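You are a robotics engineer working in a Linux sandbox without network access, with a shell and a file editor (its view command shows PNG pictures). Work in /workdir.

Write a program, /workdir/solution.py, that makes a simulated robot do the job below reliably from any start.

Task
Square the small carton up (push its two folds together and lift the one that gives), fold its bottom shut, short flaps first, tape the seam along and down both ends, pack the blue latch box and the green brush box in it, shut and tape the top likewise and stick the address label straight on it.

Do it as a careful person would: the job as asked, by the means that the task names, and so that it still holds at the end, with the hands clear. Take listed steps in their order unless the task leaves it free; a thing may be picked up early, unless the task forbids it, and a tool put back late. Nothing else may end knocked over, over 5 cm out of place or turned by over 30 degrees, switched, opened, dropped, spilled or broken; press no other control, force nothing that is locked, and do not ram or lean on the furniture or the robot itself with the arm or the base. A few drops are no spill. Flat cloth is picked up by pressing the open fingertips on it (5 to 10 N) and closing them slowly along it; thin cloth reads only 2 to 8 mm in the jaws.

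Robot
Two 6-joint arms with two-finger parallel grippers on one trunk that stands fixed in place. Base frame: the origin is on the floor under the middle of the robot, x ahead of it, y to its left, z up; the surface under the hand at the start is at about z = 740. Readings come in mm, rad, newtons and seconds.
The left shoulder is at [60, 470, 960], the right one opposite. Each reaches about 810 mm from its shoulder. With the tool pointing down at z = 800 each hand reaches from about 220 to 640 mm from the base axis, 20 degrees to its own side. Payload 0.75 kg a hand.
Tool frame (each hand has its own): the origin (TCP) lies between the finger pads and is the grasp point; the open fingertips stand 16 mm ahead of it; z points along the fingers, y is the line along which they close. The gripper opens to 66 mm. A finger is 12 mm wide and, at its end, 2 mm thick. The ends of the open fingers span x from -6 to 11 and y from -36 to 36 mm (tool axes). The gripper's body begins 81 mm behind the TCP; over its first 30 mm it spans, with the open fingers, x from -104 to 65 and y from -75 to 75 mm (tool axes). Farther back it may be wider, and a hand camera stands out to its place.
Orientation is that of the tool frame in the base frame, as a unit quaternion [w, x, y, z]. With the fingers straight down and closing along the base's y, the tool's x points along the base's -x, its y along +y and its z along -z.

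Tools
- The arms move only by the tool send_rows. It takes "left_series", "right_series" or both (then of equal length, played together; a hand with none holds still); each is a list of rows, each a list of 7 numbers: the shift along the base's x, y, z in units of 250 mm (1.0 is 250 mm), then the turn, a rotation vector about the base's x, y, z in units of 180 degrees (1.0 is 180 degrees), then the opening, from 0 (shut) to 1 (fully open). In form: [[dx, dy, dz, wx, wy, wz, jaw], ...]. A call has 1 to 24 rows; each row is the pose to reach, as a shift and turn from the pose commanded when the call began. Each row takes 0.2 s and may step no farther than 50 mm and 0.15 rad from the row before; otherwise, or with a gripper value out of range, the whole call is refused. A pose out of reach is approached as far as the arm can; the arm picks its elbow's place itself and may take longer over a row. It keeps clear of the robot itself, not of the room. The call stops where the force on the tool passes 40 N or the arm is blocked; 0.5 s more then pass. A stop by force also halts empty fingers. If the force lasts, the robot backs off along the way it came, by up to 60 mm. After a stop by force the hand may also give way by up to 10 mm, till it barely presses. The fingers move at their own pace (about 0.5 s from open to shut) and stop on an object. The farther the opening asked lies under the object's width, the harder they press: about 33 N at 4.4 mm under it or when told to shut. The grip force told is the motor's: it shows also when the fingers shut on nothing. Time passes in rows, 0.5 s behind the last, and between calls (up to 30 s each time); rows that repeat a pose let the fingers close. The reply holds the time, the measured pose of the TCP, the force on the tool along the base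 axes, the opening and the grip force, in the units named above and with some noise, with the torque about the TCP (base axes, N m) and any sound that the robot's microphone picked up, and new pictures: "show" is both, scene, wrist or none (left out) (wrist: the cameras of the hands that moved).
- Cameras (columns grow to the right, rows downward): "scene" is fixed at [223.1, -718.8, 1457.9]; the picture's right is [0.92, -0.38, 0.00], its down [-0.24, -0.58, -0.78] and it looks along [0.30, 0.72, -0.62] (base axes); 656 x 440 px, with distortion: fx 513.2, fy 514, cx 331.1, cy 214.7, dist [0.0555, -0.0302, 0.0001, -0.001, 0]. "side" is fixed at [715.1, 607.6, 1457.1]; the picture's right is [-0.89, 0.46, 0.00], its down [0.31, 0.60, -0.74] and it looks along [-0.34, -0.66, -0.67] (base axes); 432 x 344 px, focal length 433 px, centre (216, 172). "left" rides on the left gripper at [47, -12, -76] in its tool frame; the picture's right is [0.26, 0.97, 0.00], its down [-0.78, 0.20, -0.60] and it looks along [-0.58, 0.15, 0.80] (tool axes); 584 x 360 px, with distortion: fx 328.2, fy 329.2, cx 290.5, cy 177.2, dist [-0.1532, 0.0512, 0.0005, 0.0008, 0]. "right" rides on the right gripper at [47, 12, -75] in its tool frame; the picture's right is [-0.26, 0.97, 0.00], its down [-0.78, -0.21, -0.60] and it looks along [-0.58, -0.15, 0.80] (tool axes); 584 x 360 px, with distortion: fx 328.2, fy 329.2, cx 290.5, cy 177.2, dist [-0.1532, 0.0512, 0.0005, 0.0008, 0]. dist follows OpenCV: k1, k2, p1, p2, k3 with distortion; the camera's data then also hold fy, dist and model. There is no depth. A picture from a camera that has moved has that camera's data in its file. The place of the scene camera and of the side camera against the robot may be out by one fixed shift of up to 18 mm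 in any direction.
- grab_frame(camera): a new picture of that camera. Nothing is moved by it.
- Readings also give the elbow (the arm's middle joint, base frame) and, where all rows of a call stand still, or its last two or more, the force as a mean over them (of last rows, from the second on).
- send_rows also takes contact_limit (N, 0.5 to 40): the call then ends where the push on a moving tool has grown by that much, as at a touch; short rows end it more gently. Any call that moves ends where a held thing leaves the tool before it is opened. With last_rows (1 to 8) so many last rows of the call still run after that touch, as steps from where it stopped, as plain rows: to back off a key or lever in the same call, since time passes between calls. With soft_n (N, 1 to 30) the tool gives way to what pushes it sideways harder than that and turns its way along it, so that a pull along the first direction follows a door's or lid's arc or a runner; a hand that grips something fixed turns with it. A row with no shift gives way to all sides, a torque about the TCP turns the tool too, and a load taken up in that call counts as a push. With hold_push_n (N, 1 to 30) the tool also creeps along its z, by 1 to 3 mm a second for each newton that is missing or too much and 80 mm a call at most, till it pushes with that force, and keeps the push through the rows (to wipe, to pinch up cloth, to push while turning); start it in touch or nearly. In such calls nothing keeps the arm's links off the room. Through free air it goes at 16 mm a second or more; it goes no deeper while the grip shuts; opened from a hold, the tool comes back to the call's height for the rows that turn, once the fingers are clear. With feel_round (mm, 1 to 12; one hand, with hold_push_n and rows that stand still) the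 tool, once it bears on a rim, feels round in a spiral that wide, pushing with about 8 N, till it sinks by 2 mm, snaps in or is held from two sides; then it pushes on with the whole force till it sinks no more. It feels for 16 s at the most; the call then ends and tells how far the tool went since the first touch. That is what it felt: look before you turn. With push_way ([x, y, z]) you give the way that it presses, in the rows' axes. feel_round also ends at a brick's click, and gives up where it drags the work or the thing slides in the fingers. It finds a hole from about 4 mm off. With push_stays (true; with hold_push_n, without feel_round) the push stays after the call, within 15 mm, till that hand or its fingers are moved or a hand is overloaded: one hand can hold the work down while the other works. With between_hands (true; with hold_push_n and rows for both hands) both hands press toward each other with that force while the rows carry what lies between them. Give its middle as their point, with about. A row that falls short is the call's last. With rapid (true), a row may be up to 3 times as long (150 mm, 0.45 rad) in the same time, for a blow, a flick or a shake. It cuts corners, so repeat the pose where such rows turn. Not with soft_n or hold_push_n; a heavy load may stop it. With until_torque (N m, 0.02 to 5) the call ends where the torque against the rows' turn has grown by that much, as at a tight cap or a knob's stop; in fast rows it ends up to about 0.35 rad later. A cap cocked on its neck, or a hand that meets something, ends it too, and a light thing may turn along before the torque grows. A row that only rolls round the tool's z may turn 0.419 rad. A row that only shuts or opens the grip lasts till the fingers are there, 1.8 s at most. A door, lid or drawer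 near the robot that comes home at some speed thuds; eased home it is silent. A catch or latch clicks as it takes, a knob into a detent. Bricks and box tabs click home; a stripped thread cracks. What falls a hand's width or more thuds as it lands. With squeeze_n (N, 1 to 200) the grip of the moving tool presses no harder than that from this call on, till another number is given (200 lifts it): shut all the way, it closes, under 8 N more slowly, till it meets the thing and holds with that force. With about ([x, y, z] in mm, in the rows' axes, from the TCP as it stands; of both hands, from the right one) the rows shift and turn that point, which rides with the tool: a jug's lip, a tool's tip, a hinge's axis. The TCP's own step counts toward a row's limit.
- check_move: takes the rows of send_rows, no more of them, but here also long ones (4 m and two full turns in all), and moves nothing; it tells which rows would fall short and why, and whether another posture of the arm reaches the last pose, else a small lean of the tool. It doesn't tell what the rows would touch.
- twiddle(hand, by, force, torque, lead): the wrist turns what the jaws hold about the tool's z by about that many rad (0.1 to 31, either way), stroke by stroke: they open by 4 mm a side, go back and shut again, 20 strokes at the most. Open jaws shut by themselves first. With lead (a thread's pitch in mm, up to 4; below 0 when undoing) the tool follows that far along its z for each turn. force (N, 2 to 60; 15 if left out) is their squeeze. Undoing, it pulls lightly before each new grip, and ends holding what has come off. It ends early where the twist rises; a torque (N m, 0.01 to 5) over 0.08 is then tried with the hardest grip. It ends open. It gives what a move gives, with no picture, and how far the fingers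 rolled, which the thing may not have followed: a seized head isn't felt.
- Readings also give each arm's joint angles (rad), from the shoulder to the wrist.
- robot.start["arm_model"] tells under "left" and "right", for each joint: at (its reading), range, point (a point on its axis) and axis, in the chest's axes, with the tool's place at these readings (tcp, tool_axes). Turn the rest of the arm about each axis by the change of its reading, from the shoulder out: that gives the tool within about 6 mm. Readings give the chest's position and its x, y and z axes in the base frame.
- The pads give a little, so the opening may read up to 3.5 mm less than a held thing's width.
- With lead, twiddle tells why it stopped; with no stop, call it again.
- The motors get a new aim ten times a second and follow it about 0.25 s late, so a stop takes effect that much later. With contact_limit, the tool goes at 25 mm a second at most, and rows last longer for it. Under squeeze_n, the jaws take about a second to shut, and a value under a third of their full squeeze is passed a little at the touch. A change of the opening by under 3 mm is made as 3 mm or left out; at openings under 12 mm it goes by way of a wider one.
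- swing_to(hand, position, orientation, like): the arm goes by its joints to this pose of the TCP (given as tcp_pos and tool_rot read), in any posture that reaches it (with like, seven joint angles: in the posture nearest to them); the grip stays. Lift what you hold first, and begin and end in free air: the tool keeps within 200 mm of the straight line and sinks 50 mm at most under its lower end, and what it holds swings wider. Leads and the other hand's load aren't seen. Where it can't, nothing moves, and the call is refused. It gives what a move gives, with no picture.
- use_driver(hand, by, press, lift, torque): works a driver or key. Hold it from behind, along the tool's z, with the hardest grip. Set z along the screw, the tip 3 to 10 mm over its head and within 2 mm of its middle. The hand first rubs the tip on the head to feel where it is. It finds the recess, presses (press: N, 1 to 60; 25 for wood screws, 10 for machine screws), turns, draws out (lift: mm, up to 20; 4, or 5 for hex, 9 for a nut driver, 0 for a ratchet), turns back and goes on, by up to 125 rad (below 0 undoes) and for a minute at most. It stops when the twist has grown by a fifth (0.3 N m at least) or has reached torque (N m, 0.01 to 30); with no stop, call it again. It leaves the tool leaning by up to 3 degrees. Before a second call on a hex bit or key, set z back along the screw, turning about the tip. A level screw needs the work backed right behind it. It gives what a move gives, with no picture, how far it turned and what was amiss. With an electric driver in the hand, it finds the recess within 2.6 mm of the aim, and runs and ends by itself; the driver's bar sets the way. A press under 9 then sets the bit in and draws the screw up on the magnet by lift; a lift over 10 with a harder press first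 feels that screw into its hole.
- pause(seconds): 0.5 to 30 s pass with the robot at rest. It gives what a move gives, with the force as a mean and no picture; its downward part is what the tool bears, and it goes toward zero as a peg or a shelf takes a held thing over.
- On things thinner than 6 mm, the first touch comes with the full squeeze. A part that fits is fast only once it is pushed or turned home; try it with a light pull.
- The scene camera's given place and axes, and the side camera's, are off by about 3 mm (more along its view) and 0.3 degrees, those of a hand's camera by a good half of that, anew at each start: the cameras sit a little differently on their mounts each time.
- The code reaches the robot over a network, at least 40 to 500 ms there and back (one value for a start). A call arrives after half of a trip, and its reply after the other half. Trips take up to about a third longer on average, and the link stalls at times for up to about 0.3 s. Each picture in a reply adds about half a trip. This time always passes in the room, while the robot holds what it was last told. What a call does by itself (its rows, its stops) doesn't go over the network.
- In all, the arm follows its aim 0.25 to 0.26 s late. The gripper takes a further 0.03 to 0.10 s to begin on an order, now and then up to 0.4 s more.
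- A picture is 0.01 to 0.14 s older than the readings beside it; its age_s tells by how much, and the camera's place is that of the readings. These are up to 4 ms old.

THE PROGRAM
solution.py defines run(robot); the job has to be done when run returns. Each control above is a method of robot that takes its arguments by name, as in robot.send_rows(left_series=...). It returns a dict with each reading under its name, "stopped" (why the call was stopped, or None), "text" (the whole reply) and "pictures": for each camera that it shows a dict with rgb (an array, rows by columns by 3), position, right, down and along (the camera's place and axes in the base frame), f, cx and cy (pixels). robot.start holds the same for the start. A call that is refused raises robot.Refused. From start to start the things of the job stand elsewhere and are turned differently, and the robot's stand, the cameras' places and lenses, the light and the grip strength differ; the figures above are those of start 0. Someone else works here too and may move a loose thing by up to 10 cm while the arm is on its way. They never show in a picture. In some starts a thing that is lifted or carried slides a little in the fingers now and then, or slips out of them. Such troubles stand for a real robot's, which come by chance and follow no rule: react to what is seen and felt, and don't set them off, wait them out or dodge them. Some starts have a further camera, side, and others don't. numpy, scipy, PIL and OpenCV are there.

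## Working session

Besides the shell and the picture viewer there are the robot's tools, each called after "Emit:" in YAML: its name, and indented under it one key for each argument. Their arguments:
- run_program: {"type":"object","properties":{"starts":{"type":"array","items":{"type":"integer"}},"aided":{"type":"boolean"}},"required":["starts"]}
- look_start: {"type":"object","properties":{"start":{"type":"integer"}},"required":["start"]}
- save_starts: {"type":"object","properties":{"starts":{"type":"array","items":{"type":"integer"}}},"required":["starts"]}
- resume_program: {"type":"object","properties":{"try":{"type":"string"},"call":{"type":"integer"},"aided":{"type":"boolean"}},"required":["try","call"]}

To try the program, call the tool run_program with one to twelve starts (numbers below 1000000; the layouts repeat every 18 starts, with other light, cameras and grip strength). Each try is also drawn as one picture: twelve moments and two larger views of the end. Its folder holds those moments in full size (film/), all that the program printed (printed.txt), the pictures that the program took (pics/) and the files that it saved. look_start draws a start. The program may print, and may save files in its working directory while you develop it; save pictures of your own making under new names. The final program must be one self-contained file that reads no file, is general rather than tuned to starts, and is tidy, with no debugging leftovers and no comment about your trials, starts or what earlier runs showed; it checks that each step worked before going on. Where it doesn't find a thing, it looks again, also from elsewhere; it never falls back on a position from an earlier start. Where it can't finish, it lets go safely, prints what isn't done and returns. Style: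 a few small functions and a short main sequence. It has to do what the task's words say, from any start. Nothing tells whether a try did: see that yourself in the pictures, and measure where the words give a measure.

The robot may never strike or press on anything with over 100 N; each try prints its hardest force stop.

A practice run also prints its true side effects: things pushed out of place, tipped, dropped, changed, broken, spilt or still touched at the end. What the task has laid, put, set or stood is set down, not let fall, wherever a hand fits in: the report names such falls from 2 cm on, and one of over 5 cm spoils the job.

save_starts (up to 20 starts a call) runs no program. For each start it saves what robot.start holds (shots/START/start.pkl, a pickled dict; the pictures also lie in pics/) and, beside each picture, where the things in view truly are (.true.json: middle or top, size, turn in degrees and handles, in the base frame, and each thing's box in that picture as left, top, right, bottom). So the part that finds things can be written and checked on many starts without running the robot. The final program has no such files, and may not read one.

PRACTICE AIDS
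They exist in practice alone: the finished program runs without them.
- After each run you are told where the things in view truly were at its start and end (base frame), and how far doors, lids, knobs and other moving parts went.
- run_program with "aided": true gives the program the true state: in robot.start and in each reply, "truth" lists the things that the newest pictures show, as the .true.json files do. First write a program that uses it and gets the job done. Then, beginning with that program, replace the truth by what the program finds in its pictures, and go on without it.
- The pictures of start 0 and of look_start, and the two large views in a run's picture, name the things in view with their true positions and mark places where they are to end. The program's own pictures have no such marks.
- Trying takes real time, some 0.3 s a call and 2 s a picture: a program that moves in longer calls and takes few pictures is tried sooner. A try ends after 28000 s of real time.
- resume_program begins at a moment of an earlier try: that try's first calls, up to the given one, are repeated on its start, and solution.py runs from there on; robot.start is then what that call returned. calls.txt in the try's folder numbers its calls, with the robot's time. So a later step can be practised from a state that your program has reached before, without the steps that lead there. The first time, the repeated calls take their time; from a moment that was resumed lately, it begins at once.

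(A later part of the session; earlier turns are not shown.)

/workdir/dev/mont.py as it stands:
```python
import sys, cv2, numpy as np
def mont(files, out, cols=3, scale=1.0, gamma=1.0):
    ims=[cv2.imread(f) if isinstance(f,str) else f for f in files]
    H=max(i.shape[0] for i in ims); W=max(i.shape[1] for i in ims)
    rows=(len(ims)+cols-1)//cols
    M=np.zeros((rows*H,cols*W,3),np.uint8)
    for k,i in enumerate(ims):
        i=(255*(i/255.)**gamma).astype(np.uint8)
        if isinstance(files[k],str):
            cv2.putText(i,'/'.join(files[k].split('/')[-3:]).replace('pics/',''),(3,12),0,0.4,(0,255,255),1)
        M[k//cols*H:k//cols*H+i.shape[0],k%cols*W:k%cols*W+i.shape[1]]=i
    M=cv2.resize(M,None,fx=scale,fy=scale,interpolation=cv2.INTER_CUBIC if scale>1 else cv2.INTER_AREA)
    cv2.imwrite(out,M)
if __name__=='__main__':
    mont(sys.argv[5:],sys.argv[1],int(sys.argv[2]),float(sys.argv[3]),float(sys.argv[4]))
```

View /workdir/tmp/a.png

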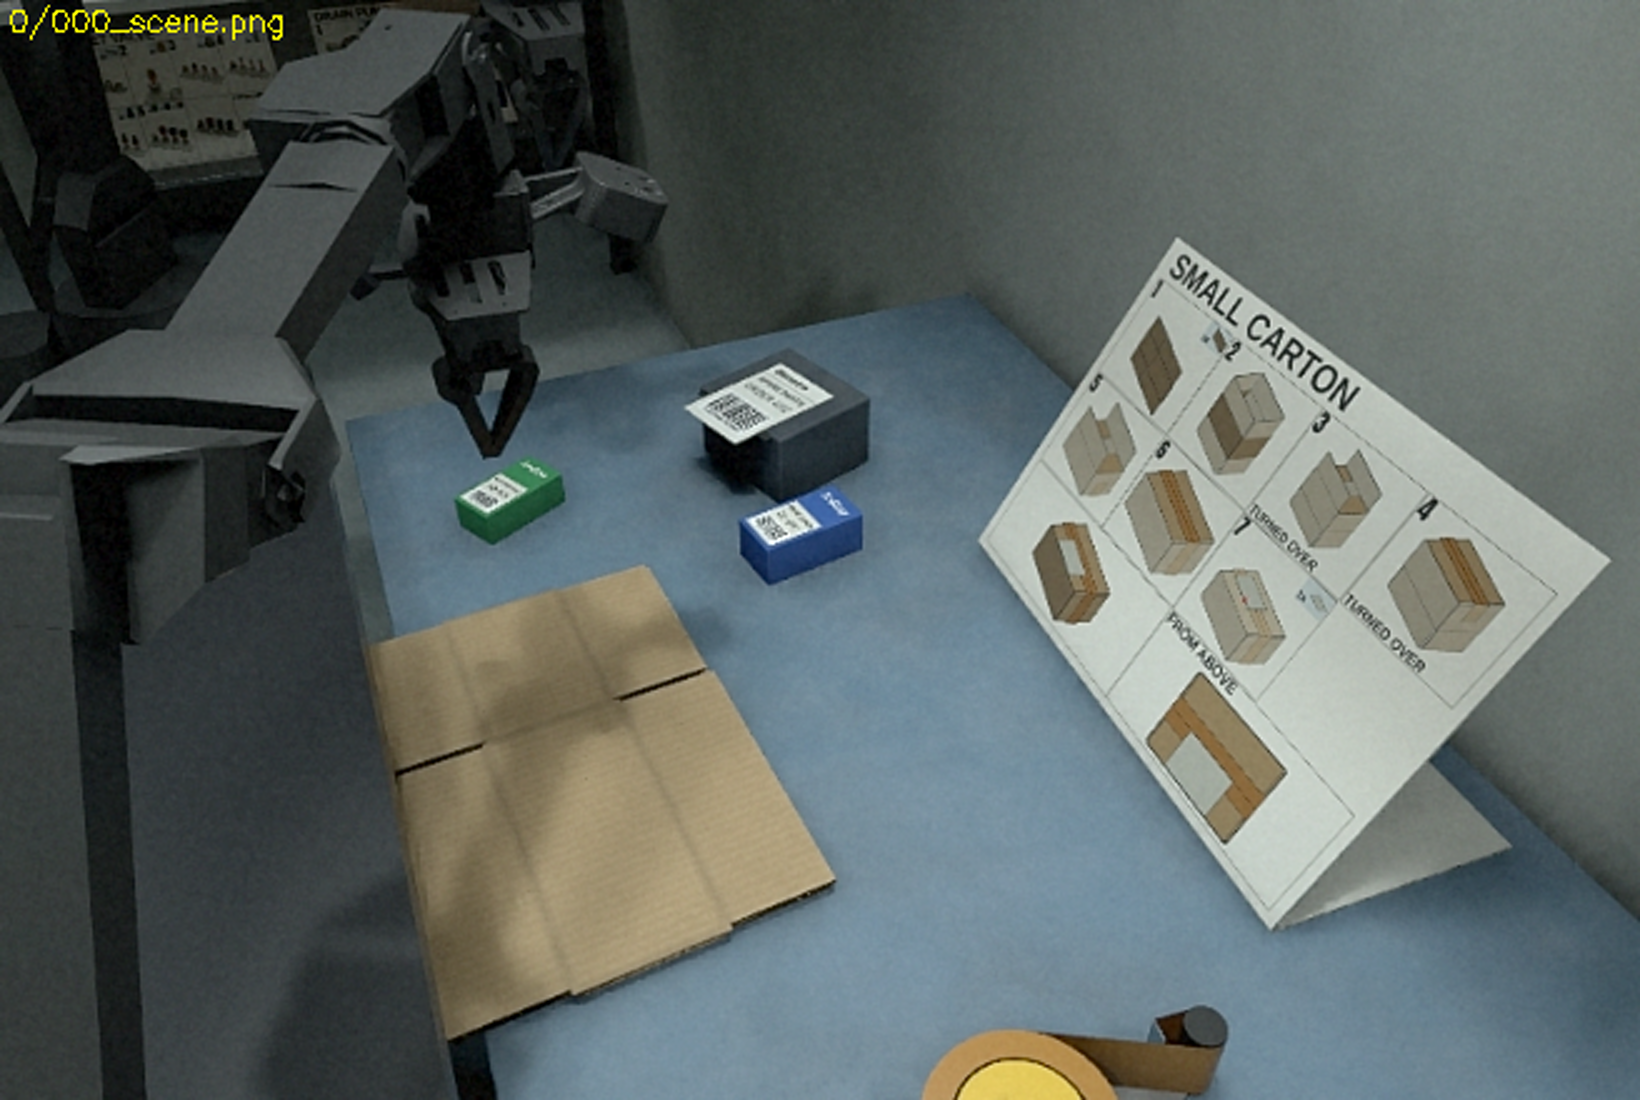

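View /workdir/tmp/b.png

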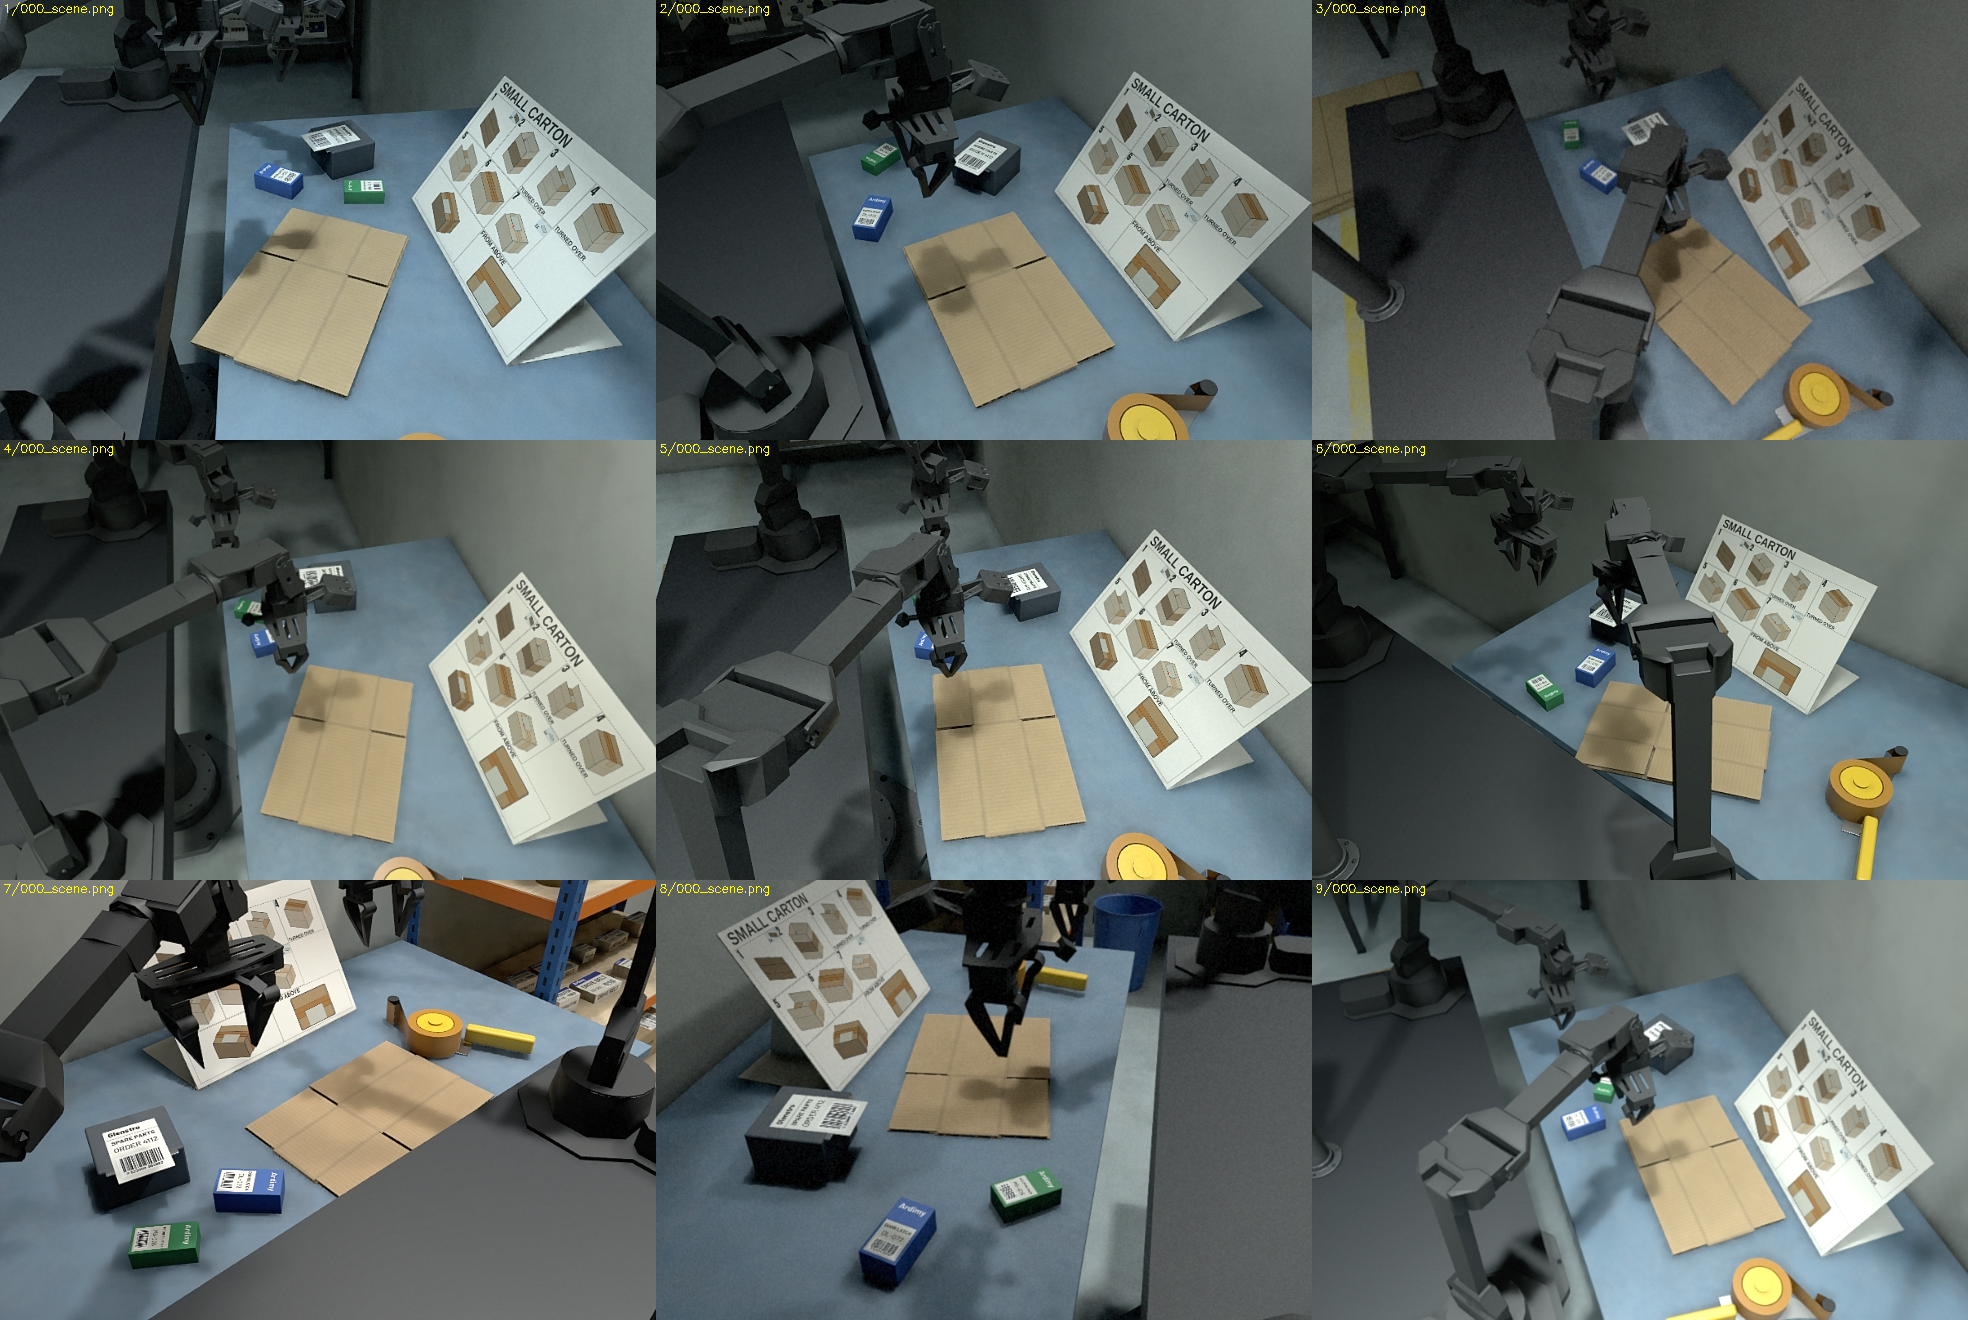

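View /workdir/tmp/c.png

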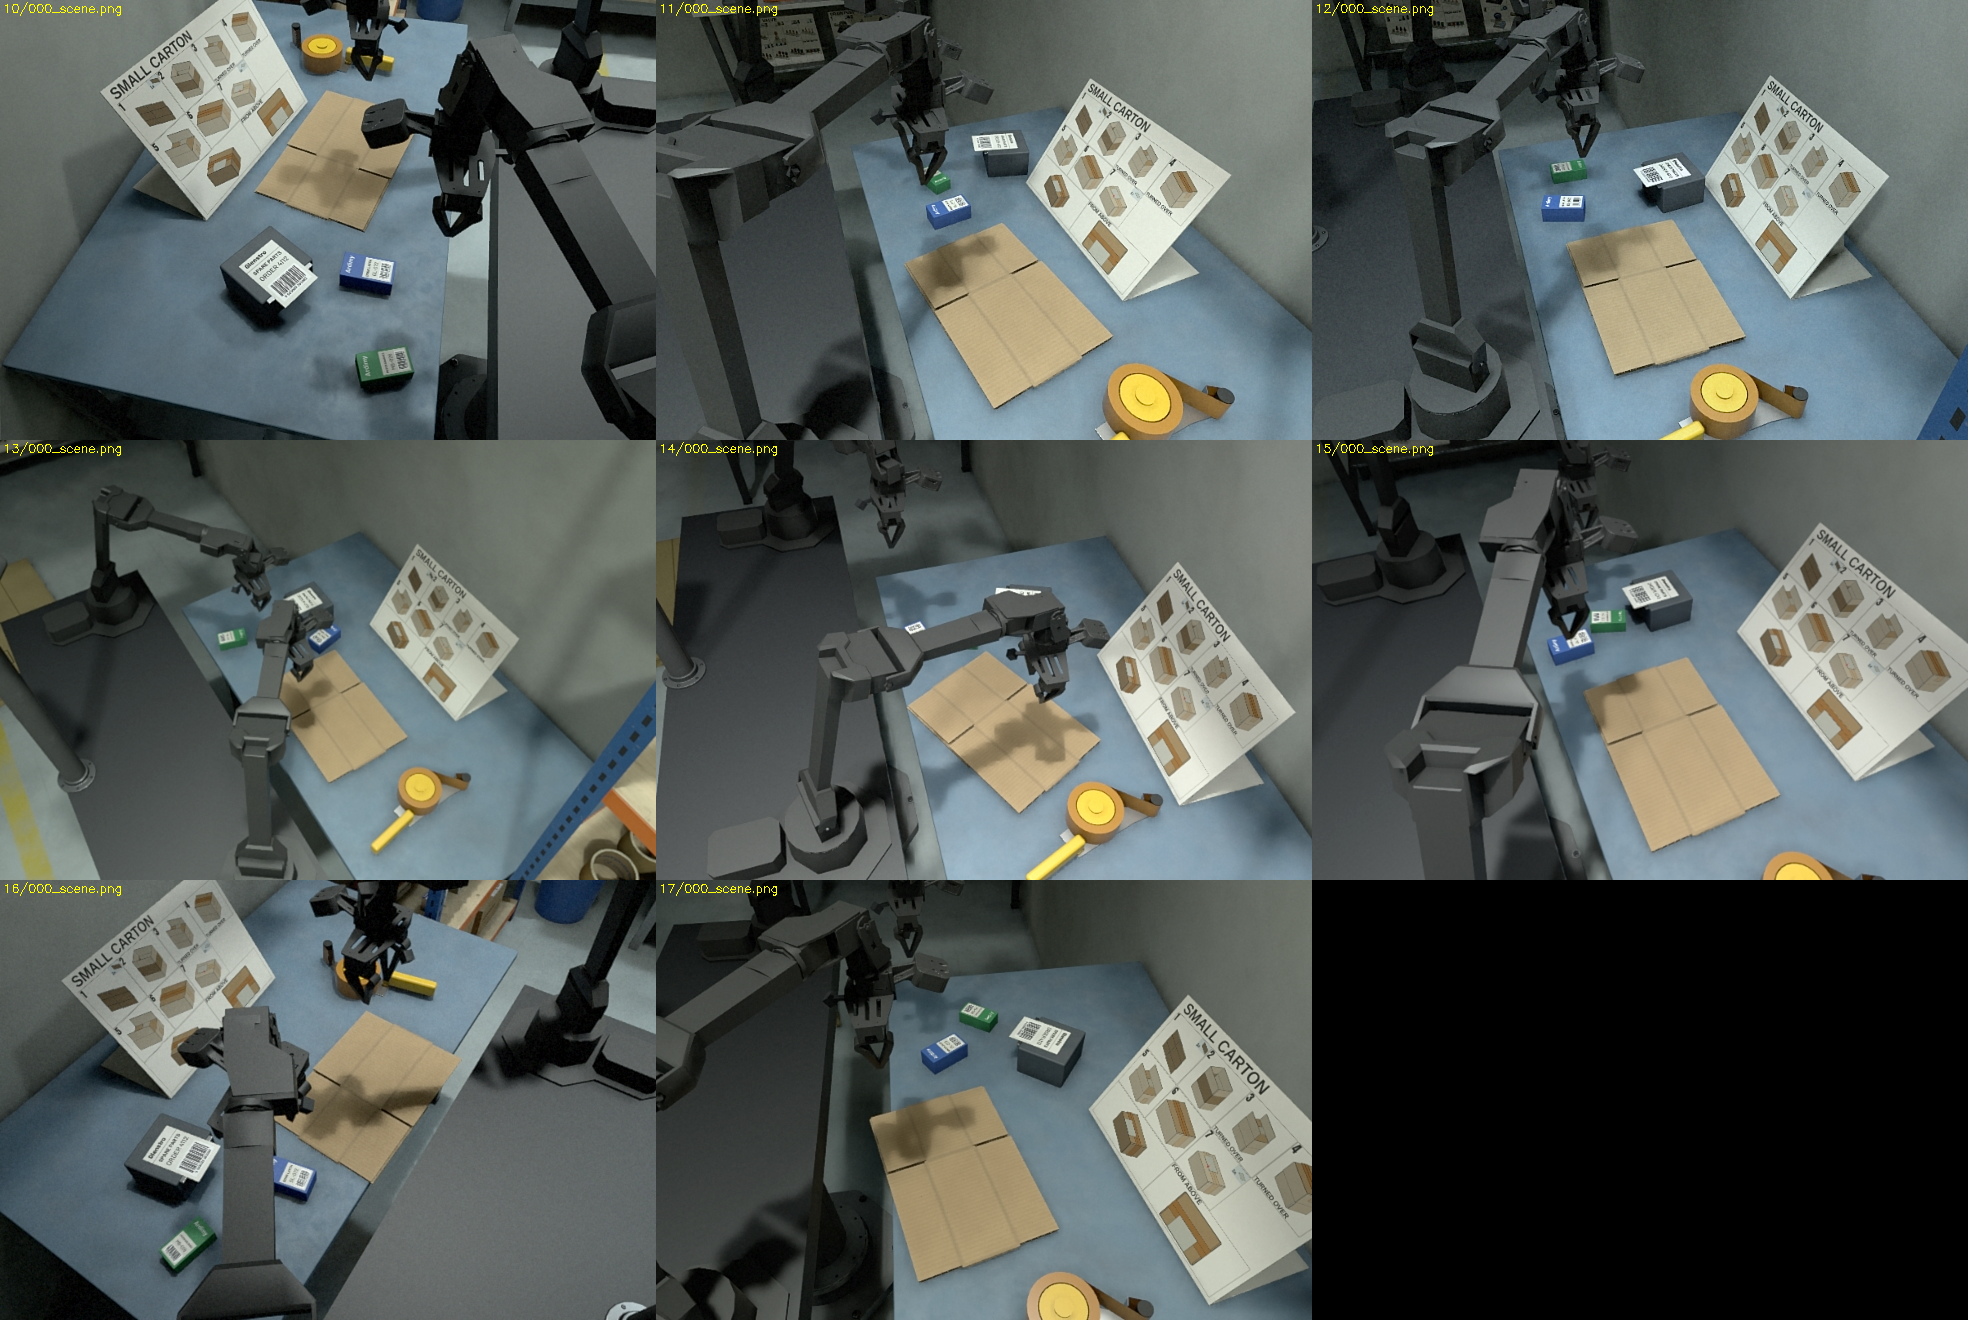

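```bash
cd /workdir; python3 -c "
import json,pickle,glob
import numpy as np
for s in range(18):
    th={}
    for f in glob.glob(f'shots/{s}/pics/*.true.json'):
        for t in json.load(open(f))['things']: th[t['name']]=t
    d=pickle.load(open(f'shots/{s}/start.pkl','rb'))
    print(s, list(d['pictures']), d['pictures']['scene']['position'], d['pictures']['scene']['f'], 'chest',d['chest position'], d['left_tcp_pos'], d['right_tcp_pos'])
    for n,t in th.items():
        if 'wall' in n or 'flap' in n or 'inside' in n: continue
        print('    ',n,{k:v for k,v in t.items() if k not in('name','box','tilt')})
"
```

```text
0 ['scene', 'right', 'left', 'side'] [ 223.1 -718.8 1457.9] 513.2 chest [-0.0, -0.2, 959.9] [394.4, 273.6, 1073.0] [287.1, -38.3, 1037.0]
     small carton {'centre': [287.0, 16.0, 742.0], 'size': [220.0, 101.0, 4.0], 'yaw': -87.0, 'foot_top_z': [740.0, 743.0]}
     blue latch box {'centre': [537.0, 102.0, 760.0], 'size': [50.0, 95.0, 40.0], 'yaw': -81.0, 'foot_top_z': [740.0, 780.0]}
     green brush box {'centre': [317.0, 254.0, 756.0], 'size': [45.0, 85.0, 32.0], 'yaw': -62.0, 'foot_top_z': [740.0, 772.0]}
     address label {'centre': [548.0, 232.0, 815.0], 'size': [76.0, 114.0, 0.0], 'yaw': -72.0, 'foot_top_z': [814.0, 816.0]}
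1 ['scene', 'right', 'left', 'side'] [ 344.  -729.2 1375.3] 488.3 chest [0.0, -0.2, 960.0] [379.0, 176.2, 1002.5] [267.3, -112.2, 1078.0]
     small carton {'centre': [438.0, -84.0, 742.0], 'size': [220.0, 101.0, 4.0], 'yaw': -119.0, 'foot_top_z': [740.0, 743.0]}
     blue latch box {'centre': [360.0, 152.0, 760.0], 'size': [50.0, 95.0, 40.0], 'yaw': 55.0, 'foot_top_z': [740.0, 780.0]}
     green brush box {'centre': [539.0, 93.0, 756.0], 'size': [45.0, 85.0, 32.0], 'yaw': 82.0, 'foot_top_z': [740.0, 772.0]}
     address label {'centre': [484.0, 229.0, 815.0], 'size': [76.0, 114.0, 0.0], 'yaw': -72.0, 'foot_top_z': [814.0, 816.0]}
     label feeder {'centre': [509.0, 237.0, 777.0], 'size': [120.0, 118.0, 75.0], 'yaw': -72.0, 'foot_top_z': [740.0, 815.0]}
2 ['scene', 'right', 'left', 'side'] [ 174.6 -860.9 1488.1] 499.6 chest [0.1, -0.2, 960.0] [351.7, 38.9, 1029.7] [318.7, -355.2, 1067.9]
     small carton {'centre': [437.0, -281.0, 742.0], 'size': [220.0, 101.0, 4.0], 'yaw': -90.0, 'foot_top_z': [740.0, 743.0]}
     blue latch box {'centre': [279.0, -82.0, 760.0], 'size': [50.0, 95.0, 40.0], 'yaw': -36.0, 'foot_top_z': [740.0, 780.0]}
     green brush box {'centre': [351.0, 115.0, 756.0], 'size': [45.0, 85.0, 32.0], 'yaw': 119.0, 'foot_top_z': [740.0, 772.0]}
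     address label {'centre': [537.0, -43.0, 815.0], 'size': [76.0, 114.0, 0.0], 'yaw': -59.0, 'foot_top_z': [814.0, 816.0]}
     label feeder {'centre': [559.0, -30.0, 777.0], 'size': [120.0, 118.0, 75.0], 'yaw': -59.0, 'foot_top_z': [740.0, 815.0]}
3 ['scene', 'right', 'left', 'side'] [ 132.1 -505.2 1655.5] 430.2 chest [-0.1, 0.1, 960.1] [313.3, 166.4, 1069.3] [329.6, -129.8, 996.8]
     small carton {'centre': [392.0, -154.0, 742.0], 'size': [220.0, 101.0, 4.0], 'yaw': -72.0, 'foot_top_z': [740.0, 743.0]}
     blue latch box {'centre': [308.0, 186.0, 760.0], 'size': [50.0, 95.0, 40.0], 'yaw': 28.0, 'foot_top_z': [740.0, 780.0]}
     green brush box {'centre': [290.0, 360.0, 756.0], 'size': [45.0, 85.0, 32.0], 'yaw': -15.0, 'foot_top_z': [740.0, 772.0]}
     address label {'centre': [469.0, 243.0, 815.0], 'size': [76.0, 114.0, 0.0], 'yaw': -83.0, 'foot_top_z': [814.0, 816.0]}
     label feeder {'centre': [495.0, 246.0, 777.0], 'size': [120.0, 118.0, 75.0], 'yaw': -83.0, 'foot_top_z': [740.0, 815.0]}
     carton leaflet {'centre': [703.0, -119.0, 873.0], 'size': [420.0, 193.0, 265.0], 'yaw': -95.0, 'foot_top_z': [740.0, 1005.0]}
4 ['scene', 'right', 'left', 'side'] [ 395.4 -741.  1618.4] 452.5 chest [-0.1, 0.1, 960.0] [345.4, 76.2, 989.7] [428.8, -252.1, 1009.3]
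     small carton {'centre': [553.0, -235.0, 742.0], 'size': [220.0, 101.0, 4.0], 'yaw': -115.0, 'foot_top_z': [740.0, 743.0]}
     blue latch box {'centre': [407.0, -3.0, 760.0], 'size': [50.0, 95.0, 40.0], 'yaw': 99.0, 'foot_top_z': [740.0, 780.0]}
     green brush box {'centre': [372.0, 112.0, 756.0], 'size': [45.0, 85.0, 32.0], 'yaw': 62.0, 'foot_top_z': [740.0, 772.0]}
     address label {'centre': [562.0, 137.0, 815.0], 'size': [76.0, 114.0, 0.0], 'yaw': -95.0, 'foot_top_z': [814.0, 816.0]}
     label feeder {'centre': [588.0, 135.0, 777.0], 'size': [120.0, 118.0, 75.0], 'yaw': -95.0, 'foot_top_z': [740.0, 815.0]}
5 ['scene', 'right', 'left', 'side'] [ 278.7 -576.3 1542.2] 441.4 chest [0.1, 0.0, 960.0] [376.5, 182.4, 1012.6] [335.0, -111.6, 987.0]
     small carton {'centre': [435.0, -81.0, 742.0], 'size': [220.0, 101.0, 4.0], 'yaw': -98.0, 'foot_top_z': [740.0, 743.0]}
     blue latch box {'centre': [351.0, 107.0, 760.0], 'size': [50.0, 95.0, 40.0], 'yaw': 63.0, 'foot_top_z': [740.0, 780.0]}
     green brush box {'centre': [364.0, 261.0, 756.0], 'size': [45.0, 85.0, 32.0], 'yaw': 37.0, 'foot_top_z': [740.0, 772.0]}
     address label {'centre': [586.0, 214.0, 815.0], 'size': [76.0, 114.0, 0.0], 'yaw': -84.0, 'foot_top_z': [814.0, 816.0]}
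6 ['scene', 'right', 'left', 'side'] [-287.1 -677.8 1650.2] 592.9 chest [0.0, -0.0, 959.8] [327.5, 135.1, 1051.1] [323.4, -145.1, 1057.5]
     small carton {'centre': [375.0, -117.0, 742.0], 'size': [220.0, 101.0, 4.0], 'yaw': -64.0, 'foot_top_z': [740.0, 743.0]}
     blue latch box {'centre': [442.0, 82.0, 760.0], 'size': [50.0, 95.0, 40.0], 'yaw': -79.0, 'foot_top_z': [740.0, 780.0]}
     green brush box {'centre': [310.0, 111.0, 756.0], 'size': [45.0, 85.0, 32.0], 'yaw': 170.0, 'foot_top_z': [740.0, 772.0]}
     address label {'centre': [581.0, 147.0, 815.0], 'size': [76.0, 114.0, 0.0], 'yaw': -83.0, 'foot_top_z': [814.0, 816.0]}
     label feeder {'centre': [607.0, 150.0, 777.0], 'size': [120.0, 118.0, 75.0], 'yaw': -83.0, 'foot_top_z': [740.0, 815.0]}
7 ['scene', 'right', 'left', 'side'] [-220.9  276.7 1404.3] 592.9 chest [-0.1, 0.2, 960.1] [290.4, -0.2, 1039.4] [414.3, -366.3, 1036.2]
     small carton {'centre': [344.0, -228.0, 742.0], 'size': [220.0, 101.0, 4.0], 'yaw': -85.0, 'foot_top_z': [740.0, 743.0]}
     blue latch box {'centre': [321.0, -30.0, 760.0], 'size': [50.0, 95.0, 40.0], 'yaw': 138.0, 'foot_top_z': [740.0, 780.0]}
     green brush box {'centre': [317.0, 107.0, 756.0], 'size': [45.0, 85.0, 32.0], 'yaw': 147.0, 'foot_top_z': [740.0, 772.0]}
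     address label {'centre': [446.0, 72.0, 815.0], 'size': [76.0, 114.0, 0.0], 'yaw': -103.0, 'foot_top_z': [814.0, 816.0]}
     label feeder {'centre': [472.0, 67.0, 777.0], 'size': [120.0, 118.0, 75.0], 'yaw': -103.0, 'foot_top_z': [740.0, 815.0]}
     yellow tape gun {'centre': [404.0, -572.0, 769.0], 'size': [307.0, 125.0, 58.0], 'yaw': 28.0, 'foot_top_z': [740.0, 798.0], 'handles': [[329.0, -631.0, 769.0]]}
8 ['scene', 'right', 'left', 'side'] [ 235.6  749.  1334.2] 592.9 chest [-0.1, 0.1, 960.0] [355.5, 221.4, 1028.4] [336.0, -111.7, 1014.9]
     small carton {'centre': [467.0, -36.0, 742.0], 'size': [220.0, 101.0, 4.0], 'yaw': -80.0, 'foot_top_z': [740.0, 743.0]}
     blue latch box {'centre': [465.0, 303.0, 760.0], 'size': [50.0, 95.0, 40.0], 'yaw': 170.0, 'foot_top_z': [740.0, 780.0]}
     green brush box {'centre': [332.0, 185.0, 756.0], 'size': [45.0, 85.0, 32.0], 'yaw': 129.0, 'foot_top_z': [740.0, 772.0]}
     address label {'centre': [636.0, 162.0, 815.0], 'size': [76.0, 114.0, 0.0], 'yaw': -85.0, 'foot_top_z': [814.0, 816.0]}
     label feeder {'centre': [662.0, 165.0, 777.0], 'size': [120.0, 118.0, 75.0], 'yaw': -85.0, 'foot_top_z': [740.0, 815.0]}
9 ['scene', 'right', 'left', 'side'] [ 162.  -887.2 1872.5] 592.9 chest [-0.1, 0.0, 960.1] [341.0, 95.6, 984.4] [380.9, -256.8, 1052.9]
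     blue latch box {'centre': [340.0, -35.0, 760.0], 'size': [50.0, 95.0, 40.0], 'yaw': -87.0, 'foot_top_z': [740.0, 780.0]}
     green brush box {'centre': [430.0, 59.0, 756.0], 'size': [45.0, 85.0, 32.0], 'yaw': 145.0, 'foot_top_z': [740.0, 772.0]}
     address label {'centre': [579.0, 115.0, 815.0], 'size': [76.0, 114.0, 0.0], 'yaw': -65.0, 'foot_top_z': [814.0, 816.0]}
     label feeder {'centre': [603.0, 126.0, 777.0], 'size': [120.0, 118.0, 75.0], 'yaw': -65.0, 'foot_top_z': [740.0, 815.0]}
10 ['scene', 'right', 'left', 'side'] [ 367.5  455.  1525.4] 479.4 chest [0.0, -0.1, 959.9] [286.9, 41.7, 1050.8] [449.3, -305.0, 1000.0]
     small carton {'centre': [513.0, -249.0, 742.0], 'size': [220.0, 101.0, 4.0], 'yaw': -102.0, 'foot_top_z': [740.0, 743.0]}
     blue latch box {'centre': [389.0, -13.0, 760.0], 'size': [50.0, 95.0, 40.0], 'yaw': -90.0, 'foot_top_z': [740.0, 780.0]}
     green brush box {'centre': [334.0, 149.0, 756.0], 'size': [45.0, 85.0, 32.0], 'yaw': -67.0, 'foot_top_z': [740.0, 772.0]}
     address label {'centre': [535.0, 50.0, 815.0], 'size': [76.0, 114.0, 0.0], 'yaw': -120.0, 'foot_top_z': [814.0, 816.0]}
     carton leaflet {'centre': [767.0, -304.0, 873.0], 'size': [420.0, 193.0, 265.0], 'yaw': -105.0, 'foot_top_z': [740.0, 1005.0]}
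     label feeder {'centre': [558.0, 37.0, 777.0], 'size': [120.0, 118.0, 75.0], 'yaw': -120.0, 'foot_top_z': [740.0, 815.0]}
     yellow tape gun {'centre': [584.0, -654.0, 769.0], 'size': [307.0, 125.0, 58.0], 'yaw': -11.0, 'foot_top_z': [740.0, 798.0], 'handles': [[489.0, -654.0, 769.0]]}
11 ['scene', 'right', 'left', 'side'] [ 205.  -704.5 1432.6] 428.9 chest [-0.0, -0.1, 959.9] [383.0, 168.0, 986.5] [325.3, -140.2, 1042.3]
     small carton {'centre': [425.0, -144.0, 742.0], 'size': [220.0, 101.0, 4.0], 'yaw': -80.0, 'foot_top_z': [740.0, 743.0]}
     blue latch box {'centre': [419.0, 52.0, 760.0], 'size': [50.0, 95.0, 40.0], 'yaw': 96.0, 'foot_top_z': [740.0, 780.0]}
     green brush box {'centre': [424.0, 195.0, 756.0], 'size': [45.0, 85.0, 32.0], 'yaw': -162.0, 'foot_top_z': [740.0, 772.0]}
     address label {'centre': [604.0, 221.0, 815.0], 'size': [76.0, 114.0, 0.0], 'yaw': -104.0, 'foot_top_z': [814.0, 816.0]}
     label feeder {'centre': [629.0, 215.0, 777.0], 'size': [120.0, 118.0, 75.0], 'yaw': -104.0, 'foot_top_z': [740.0, 815.0]}
12 ['scene', 'right', 'left', 'side'] [  156.6 -1034.5  1621.2] 592.9 chest [0.0, 0.1, 960.1] [280.1, 76.5, 1073.4] [310.4, -170.7, 1076.6]
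     small carton {'centre': [417.0, -164.0, 742.0], 'size': [220.0, 101.0, 4.0], 'yaw': -89.0, 'foot_top_z': [740.0, 743.0]}
     blue latch box {'centre': [308.0, 44.0, 760.0], 'size': [50.0, 95.0, 40.0], 'yaw': 72.0, 'foot_top_z': [740.0, 780.0]}
     green brush box {'centre': [350.0, 192.0, 756.0], 'size': [45.0, 85.0, 32.0], 'yaw': -92.0, 'foot_top_z': [740.0, 772.0]}
     address label {'centre': [544.0, 39.0, 815.0], 'size': [76.0, 114.0, 0.0], 'yaw': -84.0, 'foot_top_z': [814.0, 816.0]}
13 ['scene', 'right', 'left', 'side'] [ -38.8 -882.2 2166.2] 592.9 chest [0.0, -0.1, 960.2] [381.1, 171.3, 974.0] [331.5, -123.0, 1025.2]
     small carton {'centre': [445.0, -55.0, 742.0], 'size': [220.0, 101.0, 4.0], 'yaw': -90.0, 'foot_top_z': [740.0, 743.0]}
     blue latch box {'centre': [562.0, 100.0, 760.0], 'size': [50.0, 95.0, 40.0], 'yaw': -76.0, 'foot_top_z': [740.0, 780.0]}
     green brush box {'centre': [321.0, 248.0, 756.0], 'size': [45.0, 85.0, 32.0], 'yaw': -106.0, 'foot_top_z': [740.0, 772.0]}
     address label {'centre': [550.0, 220.0, 815.0], 'size': [76.0, 114.0, 0.0], 'yaw': -90.0, 'foot_top_z': [814.0, 816.0]}
     label feeder {'centre': [576.0, 220.0, 777.0], 'size': [120.0, 118.0, 75.0], 'yaw': -90.0, 'foot_top_z': [740.0, 815.0]}
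14 ['scene', 'right', 'left', 'side'] [ 204.3 -993.1 1849.9] 592.9 chest [0.1, 0.1, 959.9] [285.8, 50.8, 1079.0] [483.1, -350.8, 985.2]
     small carton {'centre': [407.0, -192.0, 742.0], 'size': [220.0, 101.0, 4.0], 'yaw': -63.0, 'foot_top_z': [740.0, 743.0]}
     blue latch box {'centre': [315.0, 27.0, 760.0], 'size': [50.0, 95.0, 40.0], 'yaw': -166.0, 'foot_top_z': [740.0, 780.0]}
     green brush box {'centre': [440.0, 23.0, 756.0], 'size': [45.0, 85.0, 32.0], 'yaw': -16.0, 'foot_top_z': [740.0, 772.0]}
     address label {'centre': [573.0, 47.0, 815.0], 'size': [76.0, 114.0, 0.0], 'yaw': -113.0, 'foot_top_z': [814.0, 816.0]}
     yellow tape gun {'centre': [520.0, -548.0, 769.0], 'size': [307.0, 125.0, 58.0], 'yaw': 21.0, 'foot_top_z': [740.0, 798.0], 'handles': [[439.0, -598.0, 769.0]]}
15 ['scene', 'right', 'left', 'side'] [ 195.8 -562.5 1556.2] 473.5 chest [-0.0, 0.1, 960.1] [422.7, 309.8, 991.3] [284.9, -53.9, 1073.8]
     small carton {'centre': [445.0, -55.0, 742.0], 'size': [220.0, 101.0, 4.0], 'yaw': -90.0, 'foot_top_z': [740.0, 743.0]}
     blue latch box {'centre': [333.0, 174.0, 760.0], 'size': [50.0, 95.0, 40.0], 'yaw': 91.0, 'foot_top_z': [740.0, 780.0]}
     green brush box {'centre': [441.0, 223.0, 756.0], 'size': [45.0, 85.0, 32.0], 'yaw': -109.0, 'foot_top_z': [740.0, 772.0]}
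     address label {'centre': [550.0, 220.0, 815.0], 'size': [76.0, 114.0, 0.0], 'yaw': -90.0, 'foot_top_z': [814.0, 816.0]}
     label feeder {'centre': [576.0, 220.0, 777.0], 'size': [120.0, 118.0, 75.0], 'yaw': -90.0, 'foot_top_z': [740.0, 815.0]}
16 ['scene', 'right', 'left', 'side'] [  80.5  347.1 1626.4] 497.3 chest [0.0, -0.2, 960.1] [341.3, 93.4, 1036.8] [360.1, -213.7, 1055.0]
     small carton {'centre': [359.0, -152.0, 742.0], 'size': [220.0, 101.0, 4.0], 'yaw': -93.0, 'foot_top_z': [740.0, 743.0]}
     blue latch box {'centre': [374.0, 44.0, 760.0], 'size': [50.0, 95.0, 40.0], 'yaw': -78.0, 'foot_top_z': [740.0, 780.0]}
     green brush box {'centre': [449.0, 236.0, 756.0], 'size': [45.0, 85.0, 32.0], 'yaw': 169.0, 'foot_top_z': [740.0, 772.0]}
     address label {'centre': [546.0, 125.0, 815.0], 'size': [76.0, 114.0, 0.0], 'yaw': -80.0, 'foot_top_z': [814.0, 816.0]}
     label feeder {'centre': [572.0, 130.0, 777.0], 'size': [120.0, 118.0, 75.0], 'yaw': -80.0, 'foot_top_z': [740.0, 815.0]}
     yellow tape gun {'centre': [506.0, -504.0, 769.0], 'size': [307.0, 125.0, 58.0], 'yaw': 11.0, 'foot_top_z': [740.0, 798.0], 'handles': [[417.0, -539.0, 769.0]]}
17 ['scene', 'right', 'left', 'side'] [ 396.1 -739.8 1584.3] 511.8 chest [-0.1, 0.1, 959.9] [372.9, 188.4, 1001.4] [318.6, -155.4, 1043.1]
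     small carton {'centre': [400.0, -125.0, 742.0], 'size': [220.0, 101.0, 4.0], 'yaw': -77.0, 'foot_top_z': [740.0, 743.0]}
     blue latch box {'centre': [422.0, 107.0, 760.0], 'size': [50.0, 95.0, 40.0], 'yaw': 121.0, 'foot_top_z': [740.0, 780.0]}
     green brush box {'centre': [515.0, 225.0, 756.0], 'size': [45.0, 85.0, 32.0], 'yaw': -126.0, 'foot_top_z': [740.0, 772.0]}
     address label {'centre': [633.0, 80.0, 815.0], 'size': [76.0, 114.0, 0.0], 'yaw': -127.0, 'foot_top_z': [814.0, 816.0]}
     label feeder {'centre': [654.0, 64.0, 777.0], 'size': [120.0, 118.0, 75.0], 'yaw': -127.0, 'foot_top_z': [740.0, 815.0]}
```

Emit:
look_start:
  start: 13

```text
time_s: 0.0
left_tcp_pos: [381.1, 171.3, 974.0]
left_tool_rot: [-0.004, 0.002, 1.0, 0.005]
left_contact_force: [-0.3, 0.6, -0.1]
left_wrist_torque: [-0.04, -0.02, 0.0]
left_finger_gap: 66.0
left_gripper_force: 0.1
left_joint angles: [0.749, 0.302, 0.0, 1.452, 0.0, 1.401, 0.745]
left_elbow: [166.8, 370.1, 1229.0]
right_tcp_pos: [331.5, -123.0, 1025.2]
right_tool_rot: [-0.004, 0.0, 1.0, -0.004]
right_contact_force: [0.0, 0.1, 0.6]
right_wrist_torque: [-0.02, -0.02, -0.03]
right_finger_gap: 66.0
right_gripper_force: 0.1
right_joint angles: [0.906, 0.291, 0.0, 1.297, 0.0, 1.566, 0.906]
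right_elbow: [148.0, -356.8, 1230.0]
chest position: [0.0, -0.1, 960.2]
chest axes: [[1.0, 0.0, 0.0], [0.0, 1.0, 0.0], [0.0, 0.0, 1.0]]
pictures: runs/002_start13/pics/000_scene.png, runs/002_start13/pics/000_right.png, runs/002_start13/pics/000_left.png, runs/002_start13/pics/000_side.png
```

```bash
cd /workdir; python3 dev/mont.py tmp/a.png 2 1.5 0.8 runs/002_start13/pics/000_*.png; python3 dev/mont.py tmp/b.png 4 1.1 0.8 shots/{0,1,2,3,4,5,6,7,8,9,10,11,12,13,14,15}/pics/000_side.png
```

```text
(no output)
```

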